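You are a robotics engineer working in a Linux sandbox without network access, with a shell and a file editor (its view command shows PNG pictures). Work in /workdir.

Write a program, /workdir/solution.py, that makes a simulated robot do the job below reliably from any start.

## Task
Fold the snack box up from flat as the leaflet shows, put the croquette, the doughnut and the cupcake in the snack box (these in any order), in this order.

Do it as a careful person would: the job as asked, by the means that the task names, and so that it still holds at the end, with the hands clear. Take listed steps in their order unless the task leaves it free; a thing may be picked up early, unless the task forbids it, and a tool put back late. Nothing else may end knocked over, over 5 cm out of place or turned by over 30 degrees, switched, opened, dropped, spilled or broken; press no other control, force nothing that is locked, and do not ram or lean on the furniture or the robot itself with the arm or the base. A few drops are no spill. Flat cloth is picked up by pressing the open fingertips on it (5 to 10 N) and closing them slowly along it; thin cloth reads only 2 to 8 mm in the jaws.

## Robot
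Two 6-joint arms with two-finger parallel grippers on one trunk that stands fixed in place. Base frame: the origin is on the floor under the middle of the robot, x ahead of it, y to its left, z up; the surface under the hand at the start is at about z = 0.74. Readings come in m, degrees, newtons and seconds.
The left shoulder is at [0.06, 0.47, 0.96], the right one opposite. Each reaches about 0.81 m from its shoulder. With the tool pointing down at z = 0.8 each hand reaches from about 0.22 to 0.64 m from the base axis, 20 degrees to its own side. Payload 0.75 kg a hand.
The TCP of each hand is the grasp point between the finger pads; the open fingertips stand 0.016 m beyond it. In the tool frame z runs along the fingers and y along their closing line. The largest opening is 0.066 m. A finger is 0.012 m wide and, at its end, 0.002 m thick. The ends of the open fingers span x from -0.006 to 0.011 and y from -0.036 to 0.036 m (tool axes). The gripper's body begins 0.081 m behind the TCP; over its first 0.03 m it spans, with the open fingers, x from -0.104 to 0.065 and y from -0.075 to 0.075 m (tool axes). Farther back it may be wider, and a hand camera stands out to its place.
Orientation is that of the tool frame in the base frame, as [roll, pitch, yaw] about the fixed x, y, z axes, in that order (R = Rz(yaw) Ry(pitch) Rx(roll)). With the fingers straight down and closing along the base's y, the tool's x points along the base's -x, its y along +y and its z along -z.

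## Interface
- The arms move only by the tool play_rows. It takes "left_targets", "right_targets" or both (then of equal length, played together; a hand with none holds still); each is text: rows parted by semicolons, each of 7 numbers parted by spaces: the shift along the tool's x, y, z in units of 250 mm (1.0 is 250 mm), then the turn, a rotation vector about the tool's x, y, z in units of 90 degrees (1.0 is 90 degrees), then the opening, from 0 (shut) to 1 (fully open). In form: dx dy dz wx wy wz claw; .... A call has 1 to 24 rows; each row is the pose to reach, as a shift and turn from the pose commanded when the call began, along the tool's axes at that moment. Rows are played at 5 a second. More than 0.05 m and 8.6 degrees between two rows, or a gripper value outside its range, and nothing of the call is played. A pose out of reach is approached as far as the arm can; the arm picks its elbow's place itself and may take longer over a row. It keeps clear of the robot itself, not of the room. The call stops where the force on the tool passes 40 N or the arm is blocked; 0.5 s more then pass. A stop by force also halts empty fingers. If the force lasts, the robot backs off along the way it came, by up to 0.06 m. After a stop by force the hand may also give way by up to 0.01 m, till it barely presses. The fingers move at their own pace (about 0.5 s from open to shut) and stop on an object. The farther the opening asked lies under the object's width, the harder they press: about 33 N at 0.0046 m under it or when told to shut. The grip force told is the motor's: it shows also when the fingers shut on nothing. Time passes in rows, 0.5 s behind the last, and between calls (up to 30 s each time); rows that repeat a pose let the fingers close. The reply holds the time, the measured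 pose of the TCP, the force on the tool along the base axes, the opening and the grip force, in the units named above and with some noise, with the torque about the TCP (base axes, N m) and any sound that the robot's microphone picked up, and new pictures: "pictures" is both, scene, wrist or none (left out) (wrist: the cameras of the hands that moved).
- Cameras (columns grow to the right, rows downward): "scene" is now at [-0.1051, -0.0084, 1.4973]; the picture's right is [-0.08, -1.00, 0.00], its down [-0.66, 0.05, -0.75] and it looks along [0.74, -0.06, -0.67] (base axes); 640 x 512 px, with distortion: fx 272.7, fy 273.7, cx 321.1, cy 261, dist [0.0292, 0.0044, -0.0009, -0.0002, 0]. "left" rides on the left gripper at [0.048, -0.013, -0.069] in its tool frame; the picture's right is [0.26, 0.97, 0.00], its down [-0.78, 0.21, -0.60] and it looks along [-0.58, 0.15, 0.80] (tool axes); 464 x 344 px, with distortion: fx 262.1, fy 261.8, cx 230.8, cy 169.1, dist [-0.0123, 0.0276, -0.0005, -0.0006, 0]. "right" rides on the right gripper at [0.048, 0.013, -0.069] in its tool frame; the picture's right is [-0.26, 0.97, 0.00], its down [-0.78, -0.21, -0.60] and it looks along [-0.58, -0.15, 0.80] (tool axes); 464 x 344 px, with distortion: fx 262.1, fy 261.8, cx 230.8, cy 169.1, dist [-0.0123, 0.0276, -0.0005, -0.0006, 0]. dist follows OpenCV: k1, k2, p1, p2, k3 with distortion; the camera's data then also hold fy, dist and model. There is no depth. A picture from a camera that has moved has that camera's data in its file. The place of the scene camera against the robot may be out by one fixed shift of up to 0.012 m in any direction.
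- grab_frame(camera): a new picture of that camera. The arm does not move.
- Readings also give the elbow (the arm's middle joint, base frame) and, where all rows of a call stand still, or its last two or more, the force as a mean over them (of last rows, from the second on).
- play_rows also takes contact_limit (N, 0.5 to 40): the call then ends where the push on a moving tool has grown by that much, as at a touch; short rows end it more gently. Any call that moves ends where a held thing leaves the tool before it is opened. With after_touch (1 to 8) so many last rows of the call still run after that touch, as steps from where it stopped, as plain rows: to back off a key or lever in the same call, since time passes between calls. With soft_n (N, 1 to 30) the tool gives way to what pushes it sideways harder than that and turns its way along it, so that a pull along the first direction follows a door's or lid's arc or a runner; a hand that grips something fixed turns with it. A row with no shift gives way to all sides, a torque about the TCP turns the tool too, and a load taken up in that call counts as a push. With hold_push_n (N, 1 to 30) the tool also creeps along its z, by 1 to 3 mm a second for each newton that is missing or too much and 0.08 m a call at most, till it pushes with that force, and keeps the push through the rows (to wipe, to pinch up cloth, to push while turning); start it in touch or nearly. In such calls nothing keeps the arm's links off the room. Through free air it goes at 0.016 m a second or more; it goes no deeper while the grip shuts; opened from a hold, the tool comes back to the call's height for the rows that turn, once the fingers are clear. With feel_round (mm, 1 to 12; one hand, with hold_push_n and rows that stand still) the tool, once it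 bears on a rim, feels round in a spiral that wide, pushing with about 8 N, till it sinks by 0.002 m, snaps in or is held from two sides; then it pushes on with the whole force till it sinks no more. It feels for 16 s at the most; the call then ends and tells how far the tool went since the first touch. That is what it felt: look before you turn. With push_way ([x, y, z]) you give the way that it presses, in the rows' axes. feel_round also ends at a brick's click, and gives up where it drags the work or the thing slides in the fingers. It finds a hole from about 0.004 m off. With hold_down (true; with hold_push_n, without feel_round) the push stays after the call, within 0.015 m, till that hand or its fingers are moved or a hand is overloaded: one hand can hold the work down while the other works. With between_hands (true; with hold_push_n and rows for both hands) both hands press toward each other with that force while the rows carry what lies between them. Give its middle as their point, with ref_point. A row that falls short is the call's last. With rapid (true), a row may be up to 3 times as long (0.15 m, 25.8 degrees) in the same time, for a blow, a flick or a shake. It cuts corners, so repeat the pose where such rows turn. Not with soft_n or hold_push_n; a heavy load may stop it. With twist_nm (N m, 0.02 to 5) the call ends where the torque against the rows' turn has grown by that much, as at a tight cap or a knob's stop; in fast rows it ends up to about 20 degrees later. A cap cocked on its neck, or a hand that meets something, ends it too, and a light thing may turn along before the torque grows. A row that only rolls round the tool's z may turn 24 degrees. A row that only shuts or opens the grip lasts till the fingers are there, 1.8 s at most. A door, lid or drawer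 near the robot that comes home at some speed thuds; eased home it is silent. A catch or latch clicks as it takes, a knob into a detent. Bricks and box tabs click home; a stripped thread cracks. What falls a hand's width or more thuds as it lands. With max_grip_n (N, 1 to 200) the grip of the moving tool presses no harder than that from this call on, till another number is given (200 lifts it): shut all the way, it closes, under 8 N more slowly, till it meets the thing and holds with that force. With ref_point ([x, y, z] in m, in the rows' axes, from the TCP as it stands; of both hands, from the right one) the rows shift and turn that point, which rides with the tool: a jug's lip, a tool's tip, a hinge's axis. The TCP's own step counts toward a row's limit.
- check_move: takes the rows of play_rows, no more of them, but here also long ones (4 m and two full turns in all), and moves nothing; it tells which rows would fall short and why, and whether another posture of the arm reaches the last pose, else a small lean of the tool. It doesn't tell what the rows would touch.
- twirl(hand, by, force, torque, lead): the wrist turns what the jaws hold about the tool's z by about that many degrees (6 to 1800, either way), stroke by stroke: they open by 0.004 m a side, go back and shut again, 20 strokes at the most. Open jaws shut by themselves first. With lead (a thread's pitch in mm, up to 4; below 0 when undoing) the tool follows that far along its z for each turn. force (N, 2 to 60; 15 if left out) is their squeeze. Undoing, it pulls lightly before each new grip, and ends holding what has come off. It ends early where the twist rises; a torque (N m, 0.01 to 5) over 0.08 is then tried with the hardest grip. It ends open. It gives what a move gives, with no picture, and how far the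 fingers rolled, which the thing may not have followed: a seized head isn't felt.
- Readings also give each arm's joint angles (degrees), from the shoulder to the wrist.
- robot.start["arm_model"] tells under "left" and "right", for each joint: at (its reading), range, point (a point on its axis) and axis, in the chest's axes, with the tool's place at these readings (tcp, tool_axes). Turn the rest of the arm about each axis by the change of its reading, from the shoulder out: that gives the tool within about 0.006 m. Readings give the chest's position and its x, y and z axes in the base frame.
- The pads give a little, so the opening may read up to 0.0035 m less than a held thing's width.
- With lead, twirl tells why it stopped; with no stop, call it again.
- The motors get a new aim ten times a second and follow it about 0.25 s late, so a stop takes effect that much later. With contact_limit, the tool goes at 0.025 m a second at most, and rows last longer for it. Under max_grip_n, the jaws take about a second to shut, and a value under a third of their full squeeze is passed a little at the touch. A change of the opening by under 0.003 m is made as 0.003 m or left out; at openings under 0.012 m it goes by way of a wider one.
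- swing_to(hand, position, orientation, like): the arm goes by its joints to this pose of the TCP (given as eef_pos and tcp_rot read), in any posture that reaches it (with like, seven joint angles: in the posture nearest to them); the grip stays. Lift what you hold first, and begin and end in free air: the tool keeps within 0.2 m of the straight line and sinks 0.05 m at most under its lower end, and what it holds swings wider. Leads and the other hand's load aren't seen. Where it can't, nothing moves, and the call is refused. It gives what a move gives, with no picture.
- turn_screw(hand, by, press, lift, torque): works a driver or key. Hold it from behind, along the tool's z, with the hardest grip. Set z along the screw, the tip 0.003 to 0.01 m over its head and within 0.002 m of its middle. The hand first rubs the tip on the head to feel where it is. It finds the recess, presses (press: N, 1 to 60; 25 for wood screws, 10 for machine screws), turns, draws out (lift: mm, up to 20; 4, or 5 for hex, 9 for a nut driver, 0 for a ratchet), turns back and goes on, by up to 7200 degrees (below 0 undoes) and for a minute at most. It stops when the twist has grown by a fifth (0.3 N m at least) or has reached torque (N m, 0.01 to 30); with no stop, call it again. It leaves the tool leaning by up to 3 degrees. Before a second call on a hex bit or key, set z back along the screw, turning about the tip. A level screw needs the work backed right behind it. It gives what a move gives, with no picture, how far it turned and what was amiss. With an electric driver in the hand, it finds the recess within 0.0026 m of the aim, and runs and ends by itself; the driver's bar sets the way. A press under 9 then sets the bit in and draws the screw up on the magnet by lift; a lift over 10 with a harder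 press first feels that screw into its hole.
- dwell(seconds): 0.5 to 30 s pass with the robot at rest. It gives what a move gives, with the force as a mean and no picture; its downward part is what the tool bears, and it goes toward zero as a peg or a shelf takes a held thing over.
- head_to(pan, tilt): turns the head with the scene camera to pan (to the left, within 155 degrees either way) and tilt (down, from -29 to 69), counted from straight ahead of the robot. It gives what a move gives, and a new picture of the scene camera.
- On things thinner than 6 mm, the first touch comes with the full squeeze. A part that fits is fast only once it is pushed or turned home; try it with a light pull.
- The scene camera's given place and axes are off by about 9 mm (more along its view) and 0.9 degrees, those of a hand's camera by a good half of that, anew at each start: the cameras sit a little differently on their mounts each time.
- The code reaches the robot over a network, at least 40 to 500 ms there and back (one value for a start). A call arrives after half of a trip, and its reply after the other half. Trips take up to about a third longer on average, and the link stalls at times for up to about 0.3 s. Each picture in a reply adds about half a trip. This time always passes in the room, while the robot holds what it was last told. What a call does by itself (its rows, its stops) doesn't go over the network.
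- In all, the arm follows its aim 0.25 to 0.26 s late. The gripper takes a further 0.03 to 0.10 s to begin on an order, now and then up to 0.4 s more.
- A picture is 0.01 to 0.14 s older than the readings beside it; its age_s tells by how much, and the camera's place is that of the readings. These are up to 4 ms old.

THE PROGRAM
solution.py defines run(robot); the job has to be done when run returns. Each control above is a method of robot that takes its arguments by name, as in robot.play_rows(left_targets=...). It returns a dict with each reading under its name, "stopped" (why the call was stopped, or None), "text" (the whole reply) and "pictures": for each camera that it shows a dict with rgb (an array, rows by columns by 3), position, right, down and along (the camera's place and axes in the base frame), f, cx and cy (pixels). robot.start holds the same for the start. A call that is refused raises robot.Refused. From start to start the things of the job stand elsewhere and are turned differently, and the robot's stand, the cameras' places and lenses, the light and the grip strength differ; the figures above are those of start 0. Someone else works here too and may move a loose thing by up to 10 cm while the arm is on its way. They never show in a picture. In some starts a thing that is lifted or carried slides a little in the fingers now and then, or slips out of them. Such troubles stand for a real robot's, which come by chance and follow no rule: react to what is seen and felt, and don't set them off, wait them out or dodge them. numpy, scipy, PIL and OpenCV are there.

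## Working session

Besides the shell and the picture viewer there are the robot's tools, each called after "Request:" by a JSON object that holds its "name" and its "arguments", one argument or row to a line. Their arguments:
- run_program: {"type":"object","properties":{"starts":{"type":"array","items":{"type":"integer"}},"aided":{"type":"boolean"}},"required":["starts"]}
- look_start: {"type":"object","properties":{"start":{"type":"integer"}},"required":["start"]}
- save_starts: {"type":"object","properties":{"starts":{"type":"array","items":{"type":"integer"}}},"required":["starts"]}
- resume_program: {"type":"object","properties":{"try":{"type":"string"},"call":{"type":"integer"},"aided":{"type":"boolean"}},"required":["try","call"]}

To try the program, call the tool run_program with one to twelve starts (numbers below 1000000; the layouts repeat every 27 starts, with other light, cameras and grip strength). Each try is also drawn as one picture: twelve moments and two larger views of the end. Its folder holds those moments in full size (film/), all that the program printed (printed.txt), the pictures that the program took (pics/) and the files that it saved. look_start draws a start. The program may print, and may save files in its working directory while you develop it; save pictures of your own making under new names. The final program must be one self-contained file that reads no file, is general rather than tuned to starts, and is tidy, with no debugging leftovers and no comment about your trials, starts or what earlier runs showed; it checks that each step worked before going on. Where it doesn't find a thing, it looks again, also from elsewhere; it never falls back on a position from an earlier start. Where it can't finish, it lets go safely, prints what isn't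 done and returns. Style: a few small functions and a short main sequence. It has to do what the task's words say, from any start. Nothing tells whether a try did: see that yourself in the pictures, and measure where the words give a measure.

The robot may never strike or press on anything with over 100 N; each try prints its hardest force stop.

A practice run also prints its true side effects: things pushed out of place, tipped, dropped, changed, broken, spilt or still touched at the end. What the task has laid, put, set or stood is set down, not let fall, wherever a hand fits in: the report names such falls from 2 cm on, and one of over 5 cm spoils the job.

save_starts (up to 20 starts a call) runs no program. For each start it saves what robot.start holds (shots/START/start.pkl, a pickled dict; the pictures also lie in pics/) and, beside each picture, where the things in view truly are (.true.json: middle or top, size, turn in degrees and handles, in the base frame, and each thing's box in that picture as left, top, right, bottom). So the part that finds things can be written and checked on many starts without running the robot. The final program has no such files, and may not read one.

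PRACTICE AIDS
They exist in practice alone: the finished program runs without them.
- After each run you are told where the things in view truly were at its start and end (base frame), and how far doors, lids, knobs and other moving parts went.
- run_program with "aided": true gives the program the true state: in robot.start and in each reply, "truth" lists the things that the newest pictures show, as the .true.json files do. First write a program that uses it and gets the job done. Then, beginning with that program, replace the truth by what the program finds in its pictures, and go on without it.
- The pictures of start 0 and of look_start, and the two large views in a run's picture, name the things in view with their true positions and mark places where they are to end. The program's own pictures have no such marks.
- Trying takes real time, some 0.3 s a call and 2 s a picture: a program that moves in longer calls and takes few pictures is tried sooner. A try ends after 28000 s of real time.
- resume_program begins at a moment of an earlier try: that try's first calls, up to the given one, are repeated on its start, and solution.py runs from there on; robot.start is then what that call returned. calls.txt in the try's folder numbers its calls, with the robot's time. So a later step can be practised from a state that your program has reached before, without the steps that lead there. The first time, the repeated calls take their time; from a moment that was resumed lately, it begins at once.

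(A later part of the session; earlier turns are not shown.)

```bash
cd /workdir && sed -n 460,860p solution.py
```

```text
    def correct(self, rise, twist):
        p, R, claw = self.aim
        self.aim = p + UP * (rise - self.rise), twist @ self.twist.T @ R, claw
        self.rise, self.twist = rise, twist

    def give(self, force):
        """How far the soft arm has to be commanded aside to push with this force; it is softest about its waist."""
        out = (self.pose[0] - self.shoulder) * LEVEL
        across = np.cross(UP, out)
        return force * 0.001 + across * (across @ force) * (1 / 48 - 0.001 / (out @ out))

    def sync(self):
        """Counts the next move from where the hand really is."""
        self.aim = (*self.pose, self.aim[2])

    def ease(self):
        """Counts the load as lag, so that the next move takes it off."""
        self.aim = (self.pose[0] - self.give(self.read('force')), *self.aim[1:])

    def move(self, *path, step=0.03, swing=8, **options):
        """Goes through waypoints (position, axes, claw), where None keeps a value; returns why it stopped early."""
        rows = [self.aim]
        for waypoint in path:
            p0, R0, c0 = start = rows[-1]
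            p, R, claw = (old if new is None else new for old, new in zip(start, waypoint))
            w = turn_between(R0, R)
            count = 1 + int(max(length(p - p0) / step, length(w) / swing))
            rows += [(p0 + (p - p0) * t, R0 @ rotation(w * t), c0 + (claw - c0) * t)
                     for t in np.arange(1, count + 1) / count]
        for first in range(1, len(rows), 22):
            why = self.play(rows[first:first + 22], options)
            row = re.search(r'in row (\d+)', why or '')
            if row and 'held thing' in why:
                rest = rows[min(first + int(row[1]), len(rows) - 1):]
                return self.move(*rest, step=step * 1.5, swing=swing, **options)
            if why:
                return why
        return None

    def play(self, rows, options):
        p0, R0, _ = self.aim
        numbers = [(*(R0.T @ self.twist @ (p - p0) / 0.25), *(turn_between(R0, R) / 90), np.clip(claw, 0, 1))
                   for p, R, claw in rows]
        text = ';'.join(' '.join(f'{number:.5f}' for number in row) for row in numbers)
        self.note(self.robot.play_rows(**{self.name + '_targets': text}, **options))
        self.aim = rows[-1]
        if self.reply['stopped']:
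            self.sync()
        return self.reply['stopped']

    def shift(self, by, **options):
        return self.move((self.aim[0] + by, None, None), **options)

    def grip(self, claw, rows, **options):
        self.move(*[(None, None, claw)] * rows, **options)

    def pressing(self, force):
        """The options for rows that press down with this force."""
        return dict(hold_push_n=force, push_way=(self.aim[1].T @ self.twist @ -UP).tolist())

    def press(self, force, rows, **options):
        self.move(*[STAY] * rows, **self.pressing(force), **options)

    def wait(self, seconds):
        self.note(self.robot.dwell(seconds=seconds))

    def settle(self, p, R, claw, tolerance=0.0015, **options):
        """Goes to a pose in free air and takes out the arm's lag."""
        self.move((p, R, claw), **options)
        for _ in range(3):
            if length(self.pose[0] - p) < tolerance and length(turn_between(self.pose[1], R)) < 1.5:
                break
            self.sync()
            self.move((p, R, claw), **options)

    def follow(self, path, most=0.014, gain=0.6, lag=np.inf, relief=None):
        """Keeps to a path against a load, leading it by no more than most; tells whether it got to the end.

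        It gives up where the hand lags its aim by more than lag, and steps aside by relief where it jams.
        """
        lead = np.zeros(3)
        for p, R, claw in path:
            stopped = self.move((p + lead, R, claw), STAY, step=0.006, swing=4)
            if stopped or length(p + lead - self.pose[0]) > lag:
                return False
            lead = lead + gain * (p - self.pose[0])
            lead *= most / max(most, length(lead))
            for _ in range(3):
                if relief is not None and self.read('force')[2] > 13:
                    self.move((self.aim[0] + relief, None, None), STAY, STAY)
                    lead = lead + relief
        return True

    def let_go(self, claw=0.4):
        for _ in range(3):
            p, R = self.pose
            if not self.move((p, None, claw), STAY, (p - R[:, 2] * 0.04 + UP * 0.04, None, claw), step=0.015):
                break
        self.sync()

    def park(self):
        self.move((np.array([0.33, 0.38 * self.side, 0.98]), down(X, (-Y * self.side, 20)), 1))

    def view(self, target, R, distance):
        """Puts the hand's camera this far from a target, and takes its picture and the head's."""
        eye, axes = self.mount
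        self.move((target - R @ (axes @ unit([0, -0.12, 1]) * distance + eye), R, 1))
        self.move(STAY, pictures='both')
        p, R = self.read_pose
        return View(self.reply['pictures'][self.name], p, self.usual_twist @ R, self.mount, self.gap)

    def snap(self):
        self.move(STAY, pictures='wrist')
        return View(self.reply['pictures'][self.name], *self.pose, self.mount, self.gap)

    def blobs(self):
        """Balls that cover the gripper, for what it hides in a picture."""
        (p, R), half = self.pose, self.gap / 2
        sizes = (0, 0.015 + half), (0.03, 0.025 + half), (0.06, 0.04 + half), (0.13, 0.095), (0.2, 0.06)
        return [(p - R[:, 2] * back, size) for back, size in sizes]


# ---------------------------------------------------------------- measuring the box

def find_blank(robot):
    for pan in (None, 10, -10, 25):
        reply = robot.grab_frame(camera='scene') if pan is None else robot.head_to(pan=pan, tilt=50)
        x, _, share = fit_box(head_view(reply), Box([0.42, 0.1, 0]), [], 0.3, 90)
        if share > 0.5:
            return Box(x[:3])
    raise Failed('the flat box is not to be seen')


def look(hand, box, R, offset, free=(), guesses=(), holder=None, distance=0.25):
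    """Measures the box from above. That also shows the hand's true height and tilt; the head gives the yaw."""
    for higher, shift, least in (0, 0.04, 0.75), (0.05, 0.12, 0.7), (0.025, 0.06, 0.62), (0.07, 0.12, 0.53):
        view = hand.view(box.centre + offset, R, distance + higher)
        view.blobs = holder.blobs() if holder else []
        x, creases, share = best_fit(view, box, free, guesses, shift, 250 * shift)
        if share < least:
            continue
        box.place, box.creases = x[:3].copy(), creases
        seen, _, share = fit_box(head_view(hand.reply, filter(None, (hand, holder))), box, [], 0.035, 10)
        spin = seen[2] - x[2] if share > 0.4 else 0
        box.place = np.r_[(view.p + turn(UP, spin) @ (box.centre - view.p))[:2], x[2] + spin]
        hand.correct(x[3], turn(UP, spin) @ rotation(x[4:7]) @ hand.usual_twist)
        hand.spin += spin
        hand.tilts.append(np.median(hand.tilts, 0) + x[4:7])
        return view, x
    raise Failed('the box is not to be seen')


def seen_by_head(hand, box, expected):
    """The box's x, y and yaw as the head camera has them, or None; the expected place is preferred."""
    view = head_view(hand.robot.grab_frame(camera='scene'), [hand])
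    near, wide = (fit_box(view, Box(expected, box.creases), [], shift, yaw) for shift, yaw in ((0, 3), (0.11, 15)))
    x, _, share = wide if wide[2] > near[2] + 0.15 else near
    return x[:3] if share > 0.45 else None


# ---------------------------------------------------------------- the long walls

def touch_down(hand, point, R, claw, toward=None, clearance=0):
    p = tip_at(point, R, claw, toward)[0]
    hand.move((p + UP * (clearance + 0.07), R, claw))
    hand.settle(p + UP * (clearance + 0.014), R, claw)
    if not hand.shift(-UP * (clearance + 0.04), contact_limit=5):
        raise Failed('the table is not where it should be')


def drag(hand, box, to):
    """Slides the blank with the fingertips pressed on its floor."""
    spot, way = box.centre + box.left * 0.06, np.r_[to - box.place[:2], 0]
    touch_down(hand, spot, down(-box.left), 0)
    hand.press(8, 4)
    hand.move((hand.aim[0] + way * Y, None, None), (hand.aim[0] + way, None, None), step=0.01, **hand.pressing(8))
    hand.ease()
    box.place[:2] += (hand.pose[0] - spot)[:2]
    hand.move((hand.pose[0] + UP * 0.08, None, None), step=0.015)
    hand.sync()


def pin_floor(hand, box, side, margin, force):
    """One fingertip presses on the floor and pulls till the blank yields; the hand then tilts till the other one
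    stands on the table, a margin outside the wall's edge. Returns the inner tip's place and the tilt."""
    out, rest, tilt = side * box.far, box.creases['wall', side], -4
    inner = box.centre + out * (HALF_WIDTH + WALL_HEIGHT * cos(rest) + margin - JAWS)
    touch_down(hand, inner, down(-box.left, (-out, tilt)), 1, -out, WALL_HEIGHT * sin(rest))
    hand.press(force, 6)
    start = hand.pose[0]
    for pull in (3, 5, 7, 9, 11, 13):
        aim = hand.aim[0] + 0.8 * hand.give(hand.read('force') * LEVEL - out * pull)
        hand.move((aim, None, None), STAY, STAY, step=0.005, **hand.pressing(force))
        if (start - hand.pose[0]) @ out > 0.003:
            break
    inner, torque = hand.aim[0] + tip(hand.aim[1], 1, -out), hand.read('wrist_torque')
    while tilt < 14 and (hand.read('wrist_torque') - torque) @ np.cross(out, UP) < 0.35:
        tilt += 1
        hand.move(tip_at(inner, down(-box.left, (-out, tilt)), 1, -out), STAY, **hand.pressing(force))
    return inner - out * 0.002, tilt


def lever_wall(hand, box, side, margin):
    """With the floor pinned, the jaws squeeze the flat wall's edge and tilt to lift it.

    The jaws stay wider than the wall, since a fingertip that slides into the crease can get wedged there.
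    Returns the true margin, or None if a fingertip slipped or missed the edge.
    """
    out = side * box.far
    squeeze, force, creep = (17, 21, 0.0003) if box.creases['wall', side] < 6 else (12, 16, 0)
    inner, tilt = pin_floor(hand, box, side, margin, force)
    p = inner - tip(down(-box.left, (-out, tilt)), 1 - margin / JAWS, -out)
    hand.move((p, None, 0.62), STAY, STAY, max_grip_n=squeeze, **hand.pressing(force))
    found = JAWS - hand.gap if hand.gap > 0.0495 else None
    for deg in (9, 18, 27):
        if found is None or hand.gap < max(0.0486, JAWS - found - 0.008):
            break
        R = down(-box.left, (-out, tilt - deg))
        if hand.move((inner - out * deg * creep - tip(R, hand.gap / JAWS, -out), R, 0.725), STAY, swing=0.7,
                     step=0.008, max_grip_n=squeeze - (deg - 8) * 0.28, **hand.pressing(force)):
            break
    hand.ease()
    hand.wait(3)
    p, R = hand.pose
    inner = p + tip(R, hand.gap / JAWS, -out)
    hand.move((p, R, None), tip_at(inner + UP * 0.004, R, 1, -out),
              tip_at(inner + UP * 0.07, down(-box.left), 1, -out), step=0.01)
    hand.sync()
    box.creases['wall', side] += 8
    return found


def about_crease(hand, crease, out, deg):
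    """The waypoints that turn the hand inward about a long wall's crease."""
    p, R, _ = hand.aim
    turns = (turn(np.cross(out, UP), part) for part in np.linspace(0, deg, 9))
    return [(crease + Q @ (p - crease), Q @ R, None) for Q in turns]


def grab_wall(hand, box, side, R, offset=0):
    """Shuts the jaws on the faces of a steep wall."""
    out = side * box.far
    p = arc(box.centre + offset + out * HALF_WIDTH + UP * HALF_CARD, out, UP, box.creases['wall', side], 0.033)
    hand.move((p - R[:, 2] * 0.06 + UP * 0.04, R, 0.9))
    hand.settle(p - R[:, 2] * 0.06, R, 0.9)
    hand.settle(p, R, 0.9, step=0.015)
    hand.move(*[(None, None, claw) for claw in (0.7, 0.5, 0.3, 0.15, 0, 0, 0)], max_grip_n=200)


def scoop_wall(hand, box, side, R, tilt, margin):
    """The jaws close on a partly raised wall while they rise with its edge; where they stall, they bend it on."""
    def edge(deg):
        return arc(box.centre + out * HALF_WIDTH, out, UP, deg, WALL_HEIGHT)

    out, rest = side * box.far, box.creases['wall', side]
    depth = WALL_HEIGHT * sin(rest)
    touch_down(hand, edge(rest) - UP * depth + out * margin, R, 1, out, depth)
    table = hand.pose[0][2] + tip(R, 1, out)[2]
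    hand.press(4, 3)
    outer = hand.aim[0] + tip(R, 1, out) - out * (margin + depth * sin(tilt) / cos(tilt))
    for part in np.split(np.linspace(rest, 90 - tilt if depth > 0.018 else rest + 25, 12), 4):
        path = []
        for deg in part:
            claw = 0.8 * depth * cos(deg + tilt) / sin(deg + tilt) / JAWS
            path += [tip_at(outer + edge(deg) - edge(rest), R, claw, out), STAY]
        hand.move(*path, max_grip_n=200, step=0.008, **hand.pressing(4))
    hand.grip(0, 4, **hand.pressing(4))
    hand.sync()
    if hand.gap > 0.0045:
        outer = hand.pose[0] + tip(R, hand.gap / JAWS, out)
        bent = np.degrees(np.arcsin(np.clip((depth + outer[2] - table) / WALL_HEIGHT, 0, 0.9))) - 5
        crease = outer * LEVEL + UP * TABLE + out * (depth * sin(tilt) - WALL_HEIGHT * cos(bent))
        path = about_crease(hand, crease, out, np.clip(68 - bent, 20, 45))
        hand.move(*path, swing=4, **hand.pressing(4))
        hand.wait(3)
        hand.move(*path[::-1], swing=4)
        box.creases['wall', side] = 33


def pinch_wall(hand, box, side, margin):
    """Tells whether the wall ends upright and flat between the jaws."""
    out, rest = side * box.far, box.creases['wall', side]
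    tilt = min(20, 90 - rest) if rest > 50 else 15
    R = down(-box.left, (-out, tilt))
    if rest > 50:
        grab_wall(hand, box, side, R)
        hand.press(4, 4)
        hand.sync()
    else:
        scoop_wall(hand, box, side, R, tilt, margin)
    if not holds_card(hand):
        return False
    crease = hand.pose[0] + R[:, 2] * (hand.pose[0][2] - TABLE - HALF_CARD) / cos(tilt)
    hand.move(*about_crease(hand, crease, out, tilt))
    box.place[:2] += out[:2] * ((crease - box.centre) @ out - HALF_WIDTH)
    box.creases['wall', side] = 90
    note_load(hand, box)
    return holds_card(hand)


def holds_card(hand, thickest=0.0045):
    return 0.001 < hand.gap < thickest


def note_load(hand, box):
    hand.load = hand.pose[0], hand.aim[1], box.place.copy()


def carry(hand, box, to, yaw=0):
    """Slides the box by its pinched wall."""
    p, R, place = hand.load
    Q = turn(UP, yaw - place[2])
    p = np.r_[to, TABLE] + Q @ (p - np.r_[place[:2], TABLE])
    hand.shift(UP * 0.012)
    hand.settle(p + UP * 0.006, Q @ R, 0, step=0.02, swing=5, tolerance=0.004)
    hand.press(5, 8)
    hand.ease()
    box.place = np.r_[to + (hand.pose[0] - p)[:2], yaw]
    note_load(hand, box)


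def sprung_back(deg):
    """Where a long wall stays after it has been bent this far."""
    return 0.675 * (deg - 18)


def overfold(hand, box, side, deg):
    """Card springs back, so the pinched wall is bent well past upright and kept there a while."""
    hand.sync()
    hand.shift(hand.give(-6 * UP))
    path = about_crease(hand, hand.aim[0] - UP * (hand.pose[0][2] - TABLE - HALF_CARD), side * box.far, deg - 90)
    hand.move(*path, step=0.01)
    hand.wait(6)
    hand.move(*path[::-1], step=0.01)
    box.creases['wall', side] = sprung_back(deg)


def fold_long_wall(hand, box, side, lifting_spot, folding_spot, deg):
    """Levers the wall up until the jaws can take it, then overfolds it to deg, looking before every step."""
    margin, walls = 0.009, [('wall', s) for s in SIDES]
    guesses = [{('wall', side): guess} for guess in (10, 35, 60, 85)]
    for attempt in range(20):
        look(hand, box, down(-box.left), side * box.far * 0.065, walls, guesses)
        if box.creases['wall', side] > sprung_back(deg) - 11:
            return
        if length(box.place[:2] - lifting_spot) > 0.07:
            drag(hand, box, lifting_spot)
        elif box.creases['wall', side] < 17:
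            found = lever_wall(hand, box, side, margin)
            margin = margin + 0.6 * (0.009 - found) if found else (0.009, 0.013, 0.006)[attempt % 3]
        elif pinch_wall(hand, box, side, margin + 0.001):
            carry(hand, box, folding_spot)
            if holds_card(hand):
                overfold(hand, box, side, deg)
            hand.let_go()
        else:
            hand.let_go(1)
    raise Failed('a long wall does not stay up')


def fold_long_walls(hand, box):
    """Draws the blank clear of the tray and folds its long walls; the second has less room to overfold."""
    folding_spot = np.array([max(box.place[0] - 0.04, 0.4), 0.31])
    look(hand, box, down(-box.left), box.left * 0.03, distance=0.3)
    lifting_spot = np.array([max(box.place[0] - 0.02, 0.4), 0.29 + 0.06 * min(box.far[1], 0)])
    drag(hand, box, lifting_spot)
    fold_long_wall(hand, box, -1, lifting_spot, folding_spot, 145)
    fold_long_wall(hand, box, 1, folding_spot, folding_spot, 127)


# ---------------------------------------------------------------- holding the box by its far wall

UPRIGHT = 88


def hold(hand, box):
    """Takes the far wall, with the gripper leaning away from the other hand's end."""
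    away = hand.side * box.left
    higher, free = (0.06, []) if box.rigid else (0, [('wall', s) for s in SIDES])
    for _ in range(3):
        look(hand, box, down(-away, (-away, 35)), box.far * 0.03 + UP * higher, free)
        away = hand.side * box.left
        grab_wall(hand, box, 1, down(-away, (-away, 35), (-box.far, 90 - box.creases['wall', 1])), away * 0.02)
        if holds_card(hand, 0.01):
            return note_load(hand, box)
        hand.let_go(1)
    raise Failed('the far wall does not get between the jaws')


def slide(hand, box, to, yaw=0):
    """Carries the held box to a place, and takes it again if it slips out."""
    for _ in range(3):
        if not holds_card(hand, 0.01):
            hand.let_go(1)
            hold(hand, box)
        carry(hand, box, to, yaw)
        if holds_card(hand, 0.01):
            return
    raise Failed('the box does not stay in the jaws')
```

```bash
cd /workdir && sed -n 860,1353p solution.py
```

```text
def held_angle(hand, box):
    closing = hand.pose[1][:, 1]
    return 90 + np.degrees(np.arcsin(closing[2] * np.sign(closing @ box.far)))


def steady(hand, box, deg=UPRIGHT):
    """Sets the held wall to this angle, while it is still free, and presses the box on the table."""
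    if not holds_card(hand, 0.01):
        slide(hand, box, box.place[:2].copy())
    for _ in range(3):
        hand.sync()
        if not box.rigid:
            path = about_crease(hand, hand.aim[0] * LEVEL + UP * TABLE, box.far, deg - held_angle(hand, box))
            hand.move(path[-1], swing=4)
            box.creases['wall', 1] = deg
        hand.press(10, 8, hold_down=True)
        if box.rigid or abs(deg - held_angle(hand, box)) < 1:
            return


# ---------------------------------------------------------------- the ends

# The inner fingertip's way over an end: millimetres out from the outer wall's crease and up, lean, opening in mm.
# A flap that has sprung back is creased already, and the outer finger has to stand it up first.
ROLL_STRAIGHT = [(78, 53, 35, 0), (45, 54, 35, 0), (23, 66, 35, 25), (4, 72, 35, 50), (-11, 73, 35, 50),
                 (-22, 68, 33, 50), (-31, 59, 28, 52), (-35, 47, 20, 54), (-34, 34, 10, 52), (-29, 20, 3, 48),
                 (-26, 6, 0, 44)]
ROLL_CREASED = [(25, 59, 33, 50), (-5, 58, 33, 50), (-25, 61, 33, 50), (-40, 64, 33, 50), (-46, 64, 33, 50),
                (-43, 50, 18, 40), (-40, 36, 5, 35), (-38, 22, 0, 33), (-34, 8, 0, 30)]


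def slanted(hand, box, lean=33):
    return down(box.far, (-hand.side * box.left, lean))


def look_at_end(hand, box, holder, free=(), guesses=()):
    free = [*free] if box.rigid else [('wall', 1), *free]
    return look(hand, box, slanted(hand, box), hand.side * box.left * 0.09, free, guesses, holder)


def sweep_ear(hand, box, side, first, last, radius):
    """A fingertip sweeps the ear round, from the angle first to the angle last, well past its place."""
    def at(deg):
        return tip_at(arc(crease, end, -out, deg, np.interp(deg, (10, 70), (radius, 0.047))), R)

    out, end, R = side * box.far, hand.side * box.left, slanted(hand, box, 38 if side > 0 else 33)
    crease = arc(box.centre + end * EAR_CREASE + out * HALF_WIDTH, out, UP, box.creases['wall', side], 0.012)
    p = at(first)[0] + out * (0.047 - radius) / 2
    hand.move((p + UP * 0.07, R, 0))
    hand.settle(p + UP * 0.05, R, 0)
    hand.settle(p, R, 0, step=0.015)
    if hand.follow(map(at, np.linspace(first, last, 14)[1:]), most=0.016, lag=0.032):
        hand.wait(5)
        hand.move(*map(at, np.linspace(last, 60, 7)), (at(60)[0] + UP * 0.06 + end * 0.03, R, 0), step=0.012)
        box.creases['ear', side, hand.side] = 80
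    else:
        p = hand.pose[0]
        hand.move((p + end * 0.02, R, 0), (p + end * 0.03 + UP * 0.07, R, 0), step=0.012)


def fold_ear(hand, box, holder, side):
    """An ear that springs back too far would block the end wall, so it is swept again, and further."""
    ear, last = ('ear', side, hand.side), 134
    for first, shorter in (-48, 0), (-70, 0.006), (-70, 0), (-70, 0.01):
        sweep_ear(hand, box, side, first, last, (0.045 if side < 0 else 0.037) - shorter)
        view, x = look_at_end(hand, box, holder, guesses=[{ear: 0}, {ear: 80}])
        box.creases[ear] = deg = view.ear_angle(x, box.creases, ear)
        if deg > 78 or deg and last == 145:
            return
        last = 145 if deg else last
    if not box.creases[ear]:
        raise Failed('an ear does not stay folded in')


def lift_flap(hand, box, holder):
    """The holder tips the box up; a finger goes under the end's flap and lifts it."""
    def at(out, up, lean=48):
        return tip_at(box.centre + end * (HALF_LENGTH + out) + UP * up, slanted(hand, box, lean), 1, end)

    end, (p, R) = hand.side * box.left, holder.pose
    pivot, Q = box.centre - end * 0.2, turn(np.cross(end, UP), 9.7)
    holder.sync()
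    holder.ease()
    holder.settle(p + UP * 0.006, R, 0, tolerance=0.003)
    hand.move(at(0.135, 0.1))
    holder.settle(pivot + Q @ (p - pivot), Q @ R, 0, swing=4)
    hand.settle(*at(0.125, 0.06), step=0.015)
    hand.settle(*at(0.076, 0.025), step=0.01)
    holder.move((p, R, 0), step=0.005, swing=2)
    holder.press(10, 8, hold_down=True)
    hand.follow([at(radius * cos(deg), radius * sin(deg), 55 - deg / 5)
                 for radius, deg in ((0.074, 32), (0.068, 45), (0.062, 60), (0.06, 75), (0.06, 88), (0.06, 98))])
    hand.wait(2)
    hand.move(at(0.016, 0.058, 37), at(0.042, 0.042, 37), at(0.125, 0.09, 37), step=0.012)
    hand.sync()


def raise_flap(hand, box, holder):
    outer = 'outer', hand.side
    for _ in range(4):
        steady(holder, box)
        lift_flap(hand, box, holder)
        box.creases[outer] = 49
        look_at_end(hand, box, holder, [outer], [{outer: 0}, {outer: 25}])
        if box.creases[outer] > 35:
            return
    raise Failed('an end wall does not come up')


def nudge_near_wall(hand, box):
    """Sets the free long wall upright, else its ear stands too high for the flap to roll over it."""
    def at(out, up):
        point = box.centre + hand.side * box.left * 0.06 - box.far * (HALF_WIDTH + out) + UP * up
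        return tip_at(point, slanted(hand, box))

    hand.move(at(0.04, 0.11))
    hand.settle(*at(0.04, 0.034), step=0.015, tolerance=0.003)
    hand.follow([at(out, 0.034) for out in (0.02, 0.01, 0.005)], most=0.008)
    hand.move(at(0.035, 0.04), at(0.04, 0.11), step=0.015)
    box.creases['wall', -1] = max(box.creases['wall', -1], 84)


def roll_flap(hand, box):
    """The inner finger rolls the flap over the ears and down; tells whether it got there."""
    end = hand.side * box.left
    way = ROLL_CREASED if box.creases['inner', hand.side] > 30 else ROLL_STRAIGHT
    (p, R, claw), *path = [tip_at(box.centre + end * HALF_LENGTH + (end * out + UP * up) / 1000,
                                  slanted(hand, box, lean), gap / 1000 / JAWS, -end) for out, up, lean, gap in way]
    hand.move((p + end * 0.015 + UP * 0.05, R, claw), (p + end * 0.015 + UP * 0.022, R, claw))
    hand.settle(p, R, claw)
    return hand.follow(path, relief=end * 0.004 + UP * 0.003)


def squeeze_flap(hand, box):
    """The jaws squeeze the rolled flap flat, rocking to ease its tabs over the floor; tells whether it is."""
    end = hand.side * box.left
    for claw in (0.5, 0.35, 0.25, 0.15, 0, 0):
        hand.move((hand.aim[0] + 0.5 * hand.give(hand.read('force') * LEVEL), None, claw), STAY, STAY, max_grip_n=200)
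    for lean in (8, 11, 14, 14):
        if hand.gap < 0.0115:
            break
        (p, R, _), Q = hand.aim, turn(np.cross(UP, end), lean)
        pivot = p + tip(R, hand.gap / JAWS, end)
        hand.move((pivot + Q @ (p - pivot), Q @ R, 0), STAY, STAY, (p, R, 0), STAY, STAY, swing=3)
    return 0.004 < hand.gap < 0.0115


def stroke_flap(hand, box, clicks):
    """The jaws take the squeezed flap higher up and draw its inner wall down, until so many clicks are heard.

    A light stroke mostly does; else a hard pinch near the top tilts inward, which lowers the inner finger.
    """
    def leaning(deg, claw):
        return tip_at(hand.aim[0] + tip(hand.aim[1]), slanted(hand, box, deg), claw)

    spot = (hand.pose[0] + tip(hand.pose[1])) * LEVEL + UP * TABLE
    for up, squeeze, lean in (0.017, 8, 0), (0.017, 14, 0), (0.038, 200, 10), (0.041, 200, 10):
        if hand.clicks >= clicks:
            break
        hand.grip(0.19, 2)
        hand.sync()
        hand.settle(*tip_at(spot + UP * up, slanted(hand, box, 0), 0.19), tolerance=0.003)
        hand.move(leaning(lean, 0.19), swing=4)
        hand.grip(0, 6, max_grip_n=squeeze)
        hand.press(17, 7)
        if lean:
            hand.move(*(leaning(deg, 0) for deg in (-lean, -lean, -lean, 0)), swing=2, **hand.pressing(15))
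        hand.ease()


def press_flap(hand, box, p, R, clicks):
    """Presses the tabs fully home from above p; tries again where the fingertips slide off the narrow top."""
    for out in (0.001, 0.005, -0.003):
        top = p * LEVEL + UP * (TABLE + 0.076) + hand.side * box.left * out
        hand.settle(top + UP * 0.012, R, 0.05, tolerance=0.003)
        hand.settle(top, R, 0.05)
        hand.press(17, 8)
        lowest = hand.pose[0]
        hand.ease()
        hand.move((lowest * LEVEL + UP * (TABLE + 0.11), R, None), step=0.015)
        if lowest[2] > TABLE + 0.059 and hand.clicks >= clicks:
            break


def flap_stays(hand, box, holder, clicks):
    """Looks whether the rolled flap has stayed in or sprung back; once its tabs have clicked, they hold it."""
    sprung = [flap_state(hand.side, *angles) for angles in ((52, 55, 60), (51, 33, 70), (50,), (35, 55))]
    box.creases.update({('wall', 1): 90, ('wall', -1): 88, **{('ear', s, hand.side): 90 for s in SIDES},
                        **flap_state(hand.side, 90, 82, 99)})
    look_at_end(hand, box, holder, guesses=sprung if hand.clicks < clicks else ())
    return box.creases['inner', hand.side] > 90


def lock_flap(hand, box, holder):
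    """Rolls the flap in until its two tabs click home; it only passes a held wall that is truly upright."""
    clicks = hand.clicks + 2
    for aside in (0, 2, -2, 0, 1, -1):
        steady(holder, box, UPRIGHT + aside)
        look_at_end(hand, box, holder, [('outer', hand.side)])
        if not box.rigid:
            nudge_near_wall(hand, box)
        if roll_flap(hand, box) and squeeze_flap(hand, box):
            stroke_flap(hand, box, clicks)
        pinch = hand.pose
        hand.let_go(1)
        if flap_stays(hand, box, holder, clicks):
            press_flap(hand, box, *pinch, clicks)
            if flap_stays(hand, box, holder, clicks) and hand.clicks >= clicks:
                return
    if box.creases['inner', hand.side] < 90:
        raise Failed('an end wall does not lock')


def fold_end(hand, box, holder, folding_spot, rolling_spot):
    """Ears in, outer wall up and inner wall rolled in, while the other hand holds the box."""
    hold(holder, box)
    slide(holder, box, folding_spot)
    steady(holder, box)
    look_at_end(hand, box, holder)
    for side in (-1, 1):
        fold_ear(hand, box, holder, side)
    raise_flap(hand, box, holder)
    slide(holder, box, rolling_spot)
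    lock_flap(hand, box, holder)


# ---------------------------------------------------------------- the food

TRAY, LIFT = TABLE + 0.004, 0.064
CARD_TINT = np.array([-0.12, 0.57, 4.15])


class Food:
    """Half its length and width, the height of its coloured part, its tint and how much that varies."""

    def __init__(self, name, half, height, tint, spread):
        self.name, self.half, self.height, self.tint, self.spread = name, np.array(half), height, tint, spread
        self.oblong, self.claw = half[0] > half[1], min(1, (2 * half[1] + 0.016) / JAWS)


CROQUETTE = Food('croquette', (0.038, 0.018), 0.015, (-0.29, 0.98, 4.65), (0.16, 0.27, 0.5))
CUPCAKE = Food('cupcake', (0.0225, 0.0225), 0.029, (0.38, 0.26, 5.1), (0.19, 0.27, 0.5))
DOUGHNUT = Food('doughnut', (0.027, 0.027), 0.014, (0.08, 0.38, 4.15), (0.1, 0.27, 0.55))
FOODS = CROQUETTE, CUPCAKE, DOUGHNUT


def match_food(view, food, around, reach, allowed=lambda places: True):
    """The best match among the allowed places around a point: its score, its middle and the way it lies."""
    def plane(half):
        return grid(np.arange(-int(half / cell), int(half / cell) + 1) * cell, 2)[:, :, 0]

    def mean_likeness(mask, least_seen):
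        like, share = (cv2.filter2D(image, -1, mask / mask.sum(), borderType=0) for image in (likeness, seen))
        return like / np.maximum(share, least_seen)

    cell = max(0.001, reach / 100)
    places = plane(reach + 0.05) + [*around[:2], TRAY + food.height]
    uv = view.project(np.zeros(7), places - UP * TABLE)
    seen = 1 - sample(view.fingers, uv, 1)
    likeness = np.exp(-0.5 * length((view.tints - food.tint) / food.spread) ** 2)
    likeness = sample(likeness.astype('f4'), uv) * seen
    possible = (np.abs(places - around)[..., :2].max(2) < reach + 0.01) & allowed(places)
    matches = []
    for yaw in range(0, 180 if food.oblong else 1, 4):
        patch = (plane(0.05) @ turn(UP, yaw))[..., :2]
        body, wider = (((patch / (food.half + more)) ** (4 if food.oblong else 2)).sum(2) < 1 for more in (0, 0.01))
        score = np.where(possible, mean_likeness(body, 0.7) - mean_likeness(wider & ~body, 0.5), -1)
        matches.append((score.max(), places.reshape(-1, 3)[score.argmax()], turn(UP, yaw) @ X))
    return max(matches, key=lambda match: match[0])


def outward(hand, point):
    return unit((point - hand.shoulder) * LEVEL)


def reaching(hand, point, R):
    """Leans the tool outward as far as the arm's reach asks for."""
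    for _ in range(35):
        if length((point - R[:, 2] * 0.2 - hand.shoulder) * LEVEL) > 0.578:
            R = turn(np.cross(-UP, outward(hand, point)), 1) @ R
    return R


def survey(hand, box, food):
    """Looks over the table from one place after another; returns the food's middle and lie, or None."""
    for x, y in (0.47, -0.27), (0.4, -0.4), (0.58, -0.24), (0.42, -0.14), (0.52, -0.42), (0.38, -0.26), (0.5, -0.03):
        spot = np.array([x, y, TRAY])
        for view in hand.view(spot, down(outward(hand, spot)), 0.33), head_view(hand.reply):
            score, at, lie = match_food(view, food, spot, 0.18, lambda places: ~box.covers(places, 0.02))
            if score > 0.3:
                return at, lie
    return None


def hover(hand, at, bulge, height):
    """A picture from this high over a place."""
    R = reaching(hand, at, down(bulge))
    p = at - R[:, 2] * height + R[:, 0] * (0.004 + 0.4 * (height - 0.042))
    p[0] = max(p[0], min(at[0], 0.29))
    hand.settle(p, R, 1, tolerance=height / 15)
    return hand.snap()


def home_in(hand, box, food, at, bulge):
    """Comes down over the food, looking from ever closer; returns its middle and the way for the gripper's back,
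    which keeps the fingers clear of other food, or None if it is gone."""
    others = [other for other in FOODS if other is not food and other not in box.inside]
    for height, reach in (0.16, 0.1), (0.085, 0.07), (0.042, 0.03):
        bulge = bulge * np.copysign(1, bulge @ outward(hand, at))
        view = hover(hand, at, bulge, height)
        score, seen, lie = match_food(view, food, at, reach)
        if score < 0.22 or length((seen - at) * LEVEL) > height * 0.45:
            return None
        at = seen
        if food.oblong:
            bulge = lie * np.copysign(1, lie @ bulge)
        elif height > 0.05:
            for score, beside, _ in (match_food(view, other, at, 0.075) for other in others):
                if score > 0.3 and 0.02 < length((beside - at) * LEVEL) < 0.075:
                    bulge = unit((beside - at) * LEVEL)
    return at, bulge


def holds_food(hand):
    return hand.aim[2] == 0 and hand.gap > 0.02


def pick(hand, food, at, R):
    """Straddles the food, feels for the tray and grips lightly; tells whether it holds the food."""
    def tips_up(height):
        return at - R[:, 0] * 0.004 + R[:, 2] * (TRAY + height - at[2] - tip(R)[2]) / R[2, 2], R, food.claw

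    hand.settle(*tips_up(food.height + 0.022))
    hand.follow(map(tips_up, np.linspace(food.height + 0.015, 0.012, 4)), most=0.01, gain=0.8)
    hand.shift(R[:, 2] * 0.03, step=0.0025, contact_limit=3)
    hand.ease()
    if hand.pose[0][2] > tips_up(0.008)[0][2]:
        return False
    hand.shift(UP * food.height / 3)
    hand.grip(0, 8, max_grip_n=4)
    return holds_food(hand)


def set_down(hand, food, p, R):
    """Lowers the food until it touches, then lets go."""
    hand.follow([(p + UP * up, R, 0) for up in (0.05, 0.038, 0.026, 0.014)], most=0.01, gain=0.8)
    hand.shift(-UP * 0.025, step=0.0025, contact_limit=3)
    hand.grip(food.claw, 3)
    hand.ease()
    hand.shift(-R[:, 2] * 0.075, step=0.012)
    hand.sync()


def free_place(hand, box, food):
    """Where the food's middle is to go, and the way for the gripper's back there.

    The croquette lies across the middle. The others go beside it, and from close by it shows the hand's error.
    """
    centre = box.centre + UP * (2 * HALF_CARD + food.height)
    if food.oblong:
        return centre, -box.far
    middle = box.inside[CROQUETTE][1] if CROQUETTE in box.inside else 0
    narrow = np.copysign(1, box.inside[CUPCAKE][1] - middle if CUPCAKE in box.inside else middle)
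    if CROQUETTE in box.inside:
        expected = box.centre + turn(UP, box.place[2]) @ box.inside[CROQUETTE]
        score, at, _ = match_food(hover(hand, expected, box.left, 0.085), CROQUETTE, expected, 0.03)
        hand.shift(UP * 0.04)
        centre = centre + (at - expected) * LEVEL * (score > 0.2)
    return centre + box.left * (middle + (narrow if food is CUPCAKE else -narrow) * 0.1055) / 2, box.left


def deliver(hand, box, food, p, R, box_seen):
    """Carries the lifted food to this pose in the box; tells whether it is held there and the box hasn't moved."""
    if holds_food(hand):
        hand.settle(p + UP * LIFT, R, 0, step=0.02, swing=6, tolerance=0.003)
    now = None if box_seen is None else seen_by_head(hand, box, box_seen)
    if now is not None and length((now - box_seen)[:2]) > 0.015:
        box.place += now - box_seen
        return False
    if holds_food(hand):
        set_down(hand, food, p, R)
        return True
    return False


def fetch(hand, box, food, deg):
    """One go at moving the food into the box, with the jaws turned by deg; tells whether it was set down there."""
    corrections, box_seen = (hand.rise, hand.twist), seen_by_head(hand, box, box.place)
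    place, place_bulge = free_place(hand, box, food)
    found = survey(hand, box, food)
    if found:
        hand.correct(0, hand.usual_twist)
        found = home_in(hand, box, food, found[0], found[1] if food.oblong else turn(UP, deg) @ outward(hand, found[0]))
    if not found:
        return False
    at, bulge = found
    R = reaching(hand, at, down(bulge))
    if not pick(hand, food, at, R):
        return False
    start = hand.pose[0]
    hand.settle(start + UP * LIFT, R, 0, step=0.015, tolerance=0.004)
    hand.correct(*corrections)
    S = reaching(hand, place, down(place_bulge) @ down(bulge).T @ R)
    placed = deliver(hand, box, food, place - S @ ((at - start) @ R * [1, 0, 1]), S, box_seen)
    if holds_food(hand):
        hand.settle(start + UP * LIFT, R, 0, step=0.02, swing=6, tolerance=0.003)
        set_down(hand, food, start, R)
    return placed


def look_into(hand, box):
    look(hand, box, reaching(hand, box.centre, down(box.left)), box.left * 0.015, distance=0.29)


def match_inside(view, box, food):
    """The best match on the box's floor, with the picture's colour cast taken out by the card's own colour."""
    floor = grid(np.linspace(-0.09, 0.09, 37), 2).reshape(-1, 3) + box.centre
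    uv = view.project(np.zeros(7), floor[box.covers(floor, -0.012)] - UP * TABLE)
    view.tints += CARD_TINT - [np.median(sample(part, uv)) for part in cv2.split(view.tints)]
    return match_food(view, food, box.centre, 0.08, lambda places: box.covers(places, -0.024))


def pack(hand, box, food):
    """Fetches the food until it is seen in the box; tells whether it is."""
    for deg in (0, 0, 50, -50, 0, 50):
        placed = fetch(hand, box, food, deg)
        p = hand.pose[0]
        hand.move((None, None, food.claw), (np.r_[p[:2], max(p[2], TABLE + 0.14)], None, None), step=0.015)
        look_into(hand, box)
        score, at, _ = match_inside(hand.snap(), box, food)
        if score > (0.17 if placed else 0.23):
            box.inside[food] = turn(UP, -box.place[2]) @ (at - box.centre)
            return True
    return False


# ---------------------------------------------------------------- the job

# Places for the box at which both arms reach the end that is being folded.
RIGHT_END_FOLDING, RIGHT_END_ROLLING, LEFT_END_FOLDING = (0.39, 0.165), (0.385, 0.09), (0.39, 0.075)


def fold_box(left, right, box):
    fold_long_walls(left, box)
    fold_end(right, box, left, RIGHT_END_FOLDING, RIGHT_END_ROLLING)
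    right.park()
    slide(left, box, LEFT_END_FOLDING)
    left.let_go()
    left.park()
    fold_end(left, box, right, LEFT_END_FOLDING, LEFT_END_FOLDING)
    left.park()


def turn_box(hand, box, x):
    """Turns the held box so that the arm reaches all of its floor, and leaves it about x ahead."""
    slide(hand, box, (0.39, 0.09), -90)
    slide(hand, box, (x, 0.04), -90)
    hand.let_go()
    look_into(hand, box)


def withdraw(*hands):
    """Sets down what the hands still hold, lets go and parks them."""
    for hand in hands:
        hand.sync()
        if holds_food(hand):
            hand.shift(-UP * 0.1, step=0.005, contact_limit=3)
        if hand.pose[0][2] < TABLE + 0.1:
            hand.let_go(min(1, max(0.4, hand.gap / JAWS + 0.2)))
    for hand in hands:
        hand.park()


def run(robot):
    reply = dict(robot.start)
    left, right = Hand(robot, 'left', reply), Hand(robot, 'right', reply)
    undone = {'box': 'the box is not seen folded', **{food: f'the {food.name} is not in the box' for food in FOODS}}
    try:
        withdraw(right, left)
        box = find_blank(robot)
        packing_x = max(0.38, box.place[0] - 0.09)
        fold_box(left, right, box)
        turn_box(right, box, packing_x)
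        del undone['box']
        for food in FOODS:
            if pack(right, box, food):
                del undone[food]
    except (Failed, robot.Refused) as reason:
        print('Stopped:', reason)
    with contextlib.suppress(robot.Refused):
        withdraw(right, left)
    print('Not done: ' + '; '.join(undone.values()) if undone else 'The box is folded and the food is in it.')
```

```bash
cd /workdir && cat v/press.py; python3 v/press.py 88 | tail -70; cat dev_solution.py; wc harness.py
```

```text
import glob,re,sys
import numpy as np
rows=[]
for d in sorted(glob.glob('runs/[01]*_start*')):
    run=int(d.split('/')[1][:3])
    if run<int(sys.argv[1]): continue
    try: L=[l for l in open(d+'/log.txt').read().split('\n') if l.startswith('#')]
    except: continue
    def g(l):
        w=l.split(); h=w[3][0]; p=list(map(int,re.findall(r'-?\d+',l.split('[')[1].split(']')[0]))); F=list(map(int,re.findall(r'-?\d+',l.split('[')[2].split(']')[0])))
        b=re.search(r'\[(\d+) (-?\d+) y',l); s=re.search(r' s'+h+r'(\d+)',l); k=1 if h=='l' else -1
        return dict(h=h,out=(p[1]-int(b[2]))*k,z=p[2],F=F,Fo=F[1]*k,s=int(s[1]) if s else -1,box=int(b[2])*k)
    sq=pin=None
    for i,l in enumerate(L):
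        f=l.split()[2].split(':')[0]
        if f=='squeeze_flap': sq=pin=g(l)
        if f=='stroke_flap': pin=g(l)
        if f=='press_flap' and L[i-1].split()[2].startswith('settle') and sq:
            a,b,c=g(L[i-1]),g(l),g(L[i+1])
            rows.append((a['out']-sq['out'],f"{d.split('/')[1].replace('_start','.')} {a['h']} squeeze out{sq['out']} Fo{sq['Fo']:+d} | pinch {pin['out']-sq['out']:+d} Fo{pin['Fo']:+d} box{a['box']-pin['box']:+d} | above {a['out']-sq['out']:+d} z{a['z']} | pressed {b['out']-sq['out']:+d} z{b['z']} F{b['F'][2]} s{a['s']}>{b['s']}>{c['s']}"))
for r in sorted(rows,key=lambda r:(r[1].split()[1],r[0])): print(r[1])
094.1045 l squeeze out98 Fo+0 | pinch +0 Fo+8 box+1 | above -4 z75 | pressed -6 z68 F18 s92>94>94
094.1046 l squeeze out96 Fo-1 | pinch -1 Fo+8 box+1 | above -4 z76 | pressed -6 z67 F20 s92>94>94
094.1045 l squeeze out98 Fo+0 | pinch +0 Fo+8 box+1 | above -1 z76 | pressed -2 z68 F18 s92>92>92
094.1036 l squeeze out93 Fo+0 | pinch -1 Fo+6 box+0 | above +0 z68 | pressed -1 z66 F19 s79>91>91
094.1044 l squeeze out95 Fo-1 | pinch +0 Fo+6 box+0 | above +0 z74 | pressed -1 z66 F19 s81>88>88
097.1056 l squeeze out94 Fo+1 | pinch +0 Fo+1 box+0 | above +0 z75 | pressed -1 z66 F18 s81>87>87
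089.1026 l squeeze out94 Fo+0 | pinch +1 Fo+5 box+0 | above +1 z70 | pressed +0 z70 F18 s92>92>92
089.1029 l squeeze out94 Fo+7 | pinch +0 Fo+7 box+0 | above +1 z67 | pressed -1 z66 F19 s81>88>88
089.1030 l squeeze out94 Fo-1 | pinch +0 Fo+3 box+0 | above +1 z77 | pressed -2 z68 F19 s82>84>84
089.1032 l squeeze out93 Fo+0 | pinch +0 Fo+7 box+0 | above +1 z75 | pressed -1 z66 F19 s80>87>87
094.1046 l squeeze out96 Fo-1 | pinch -1 Fo+8 box+0 | above +1 z75 | pressed -2 z67 F22 s92>92>92
096.1050 l squeeze out96 Fo+1 | pinch +0 Fo+5 box-1 | above +1 z69 | pressed -1 z66 F19 s82>90>90
096.1055 l squeeze out87 Fo+1 | pinch +0 Fo+1 box-1 | above +1 z73 | pressed +0 z65 F17 s80>93>93
089.1027 l squeeze out99 Fo+4 | pinch +0 Fo+5 box+0 | above +2 z69 | pressed -2 z68 F20 s81>81>82
089.1033 l squeeze out92 Fo+0 | pinch +0 Fo+4 box-1 | above +2 z77 | pressed -1 z68 F21 s82>85>85
096.1056 l squeeze out94 Fo+0 | pinch +0 Fo+0 box+0 | above +2 z74 | pressed -2 z66 F19 s81>86>86
089.1028 l squeeze out87 Fo+0 | pinch +0 Fo+0 box-1 | above +3 z70 | pressed +1 z65 F19 s82>90>90
089.1031 l squeeze out96 Fo+0 | pinch +0 Fo+0 box+0 | above +3 z77 | pressed -1 z68 F22 s82>82>82
094.1045 l squeeze out98 Fo+0 | pinch +0 Fo+8 box+1 | above +4 z76 | pressed +2 z68 F19 s92>92>92
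094.1046 l squeeze out96 Fo-1 | pinch -1 Fo+8 box+1 | above +4 z75 | pressed +1 z67 F21 s92>92>92
097.1056 r squeeze out102 Fo-4 | pinch -2 Fo+8 box+8 | above -4 z70 | pressed -6 z68 F17 s80>87>87
096.1056 r squeeze out102 Fo+2 | pinch -2 Fo+12 box+2 | above -3 z74 | pressed -6 z68 F17 s79>81>82
097.1056 r squeeze out102 Fo-4 | pinch -2 Fo+8 box+1 | above -3 z81 | pressed -11 z58 F7 s80>80>80
088.1002 r squeeze out102 Fo-4 | pinch -2 Fo+9 box+0 | above -1 z77 | pressed -4 z68 F19 s81>91>90
089.1030 r squeeze out93 Fo+4 | pinch -1 Fo+7 box+0 | above +0 z67 | pressed -5 z64 F18 s81>86>86
094.1045 r squeeze out96 Fo+1 | pinch +0 Fo+13 box+0 | above +0 z69 | pressed -1 z69 F18 s82>82>82
089.1028 r squeeze out102 Fo-2 | pinch +0 Fo+13 box-1 | above +2 z79 | pressed -4 z70 F20 s81>90>91
089.1032 r squeeze out99 Fo+0 | pinch -1 Fo+6 box+1 | above +2 z71 | pressed -6 z66 F18 s84>90>90
089.1033 r squeeze out88 Fo+5 | pinch +0 Fo+5 box+0 | above +2 z81 | pressed +0 z68 F19 s81>89>89
094.1044 r squeeze out88 Fo+4 | pinch +0 Fo+5 box+0 | above +2 z67 | pressed +1 z63 F19 s92>92>92
096.1050 r squeeze out88 Fo+5 | pinch -1 Fo+8 box-1 | above +2 z75 | pressed -2 z67 F19 s81>88>88
096.1055 r squeeze out102 Fo-5 | pinch +0 Fo+12 box+0 | above +2 z77 | pressed -6 z70 F16 s80>94>94
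089.1029 r squeeze out101 Fo+9 | pinch +1 Fo+9 box+0 | above +3 z75 | pressed -1 z68 F20 s81>81>81
089.1031 r squeeze out94 Fo-2 | pinch +0 Fo-2 box+0 | above +3 z71 | pressed -5 z67 F19 s82>90>90
094.1036 r squeeze out91 Fo-4 | pinch +0 Fo-4 box-1 | above +3 z70 | pressed -3 z68 F18 s81>83>83
094.1046 r squeeze out96 Fo-2 | pinch +0 Fo-2 box-1 | above +3 z83 | pressed +0 z69 F20 s83>90>90
089.1027 r squeeze out94 Fo+5 | pinch +0 Fo+11 box+0 | above +4 z70 | pressed -4 z65 F20 s81>81>81
089.1026 r squeeze out92 Fo+0 | pinch +0 Fo+0 box+0 | above +5 z74 | pressed +0 z69 F20 s82>90>90
import sys; sys.path.insert(0,'/workdir')
import harness as H, final as S, numpy as np
from final import *
def init(W):
    r=W['robot']; reply=dict(r.start); W['L'],W['R']=Hand(r,'left',reply),Hand(r,'right',reply); withdraw(W['R'],W['L'])
    W['box']=box=find_blank(r); r.box=box; W['x']=max(box.place[0]-.04,.40)
def walls(W): fold_long_walls(W['L'],W['box'])
def hold1(W): hold(W['L'],W['box']); slide(W['L'],W['box'],[.39,.165]); S.steady(W['L'],W['box'])
def fold_ears(h,box,o): look_at_end(h,box,o); S.fold_ear(h,box,o,-1); S.fold_ear(h,box,o,1)
def ears1(W): fold_ears(W['R'],W['box'],W['L'])
def raise1(W): raise_flap(W['R'],W['box'],W['L'])
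def slide1(W): slide(W['L'],W['box'],[.385,.09])
def roll1(W): lock_flap(W['R'],W['box'],W['L'])
def hold2(W):
    L,R,box=W['L'],W['R'],W['box']; R.park(); slide(L,box,[.39,.075]); L.let_go(); L.park(); hold(R,box); slide(R,box,[.39,.075]); S.steady(R,box)
def ears2(W): fold_ears(W['L'],W['box'],W['R'])
def raise2(W): raise_flap(W['L'],W['box'],W['R'])
def slide2(W): slide(W['R'],W['box'],[.39,.075])
def roll2(W): lock_flap(W['L'],W['box'],W['R'])
def bring(W): W['L'].park(); turn_box(W['R'],W['box'],max(.38,W['x']-.05))
def food0(W): pack(W['R'],W['box'],FOODS[0])
def food1(W): pack(W['R'],W['box'],FOODS[1])
def food2(W): pack(W['R'],W['box'],FOODS[2])
def end(W): withdraw(W['R'],W['L']); W['robot'].p('inside',[f.name for f in W['box'].inside])
STEPS=[(f.__name__,f) for f in (init,walls,hold1,ears1,raise1,slide1,roll1,hold2,ears2,raise2,slide2,roll2,bring,food0,food1,food2,end)]
def run(robot): H.start(robot,STEPS,watched=('pinch_wall','roll_flap','squeeze_flap','stroke_flap','press_flap','sweep_ear','steady'))
  94  582 7340 harness.py
```

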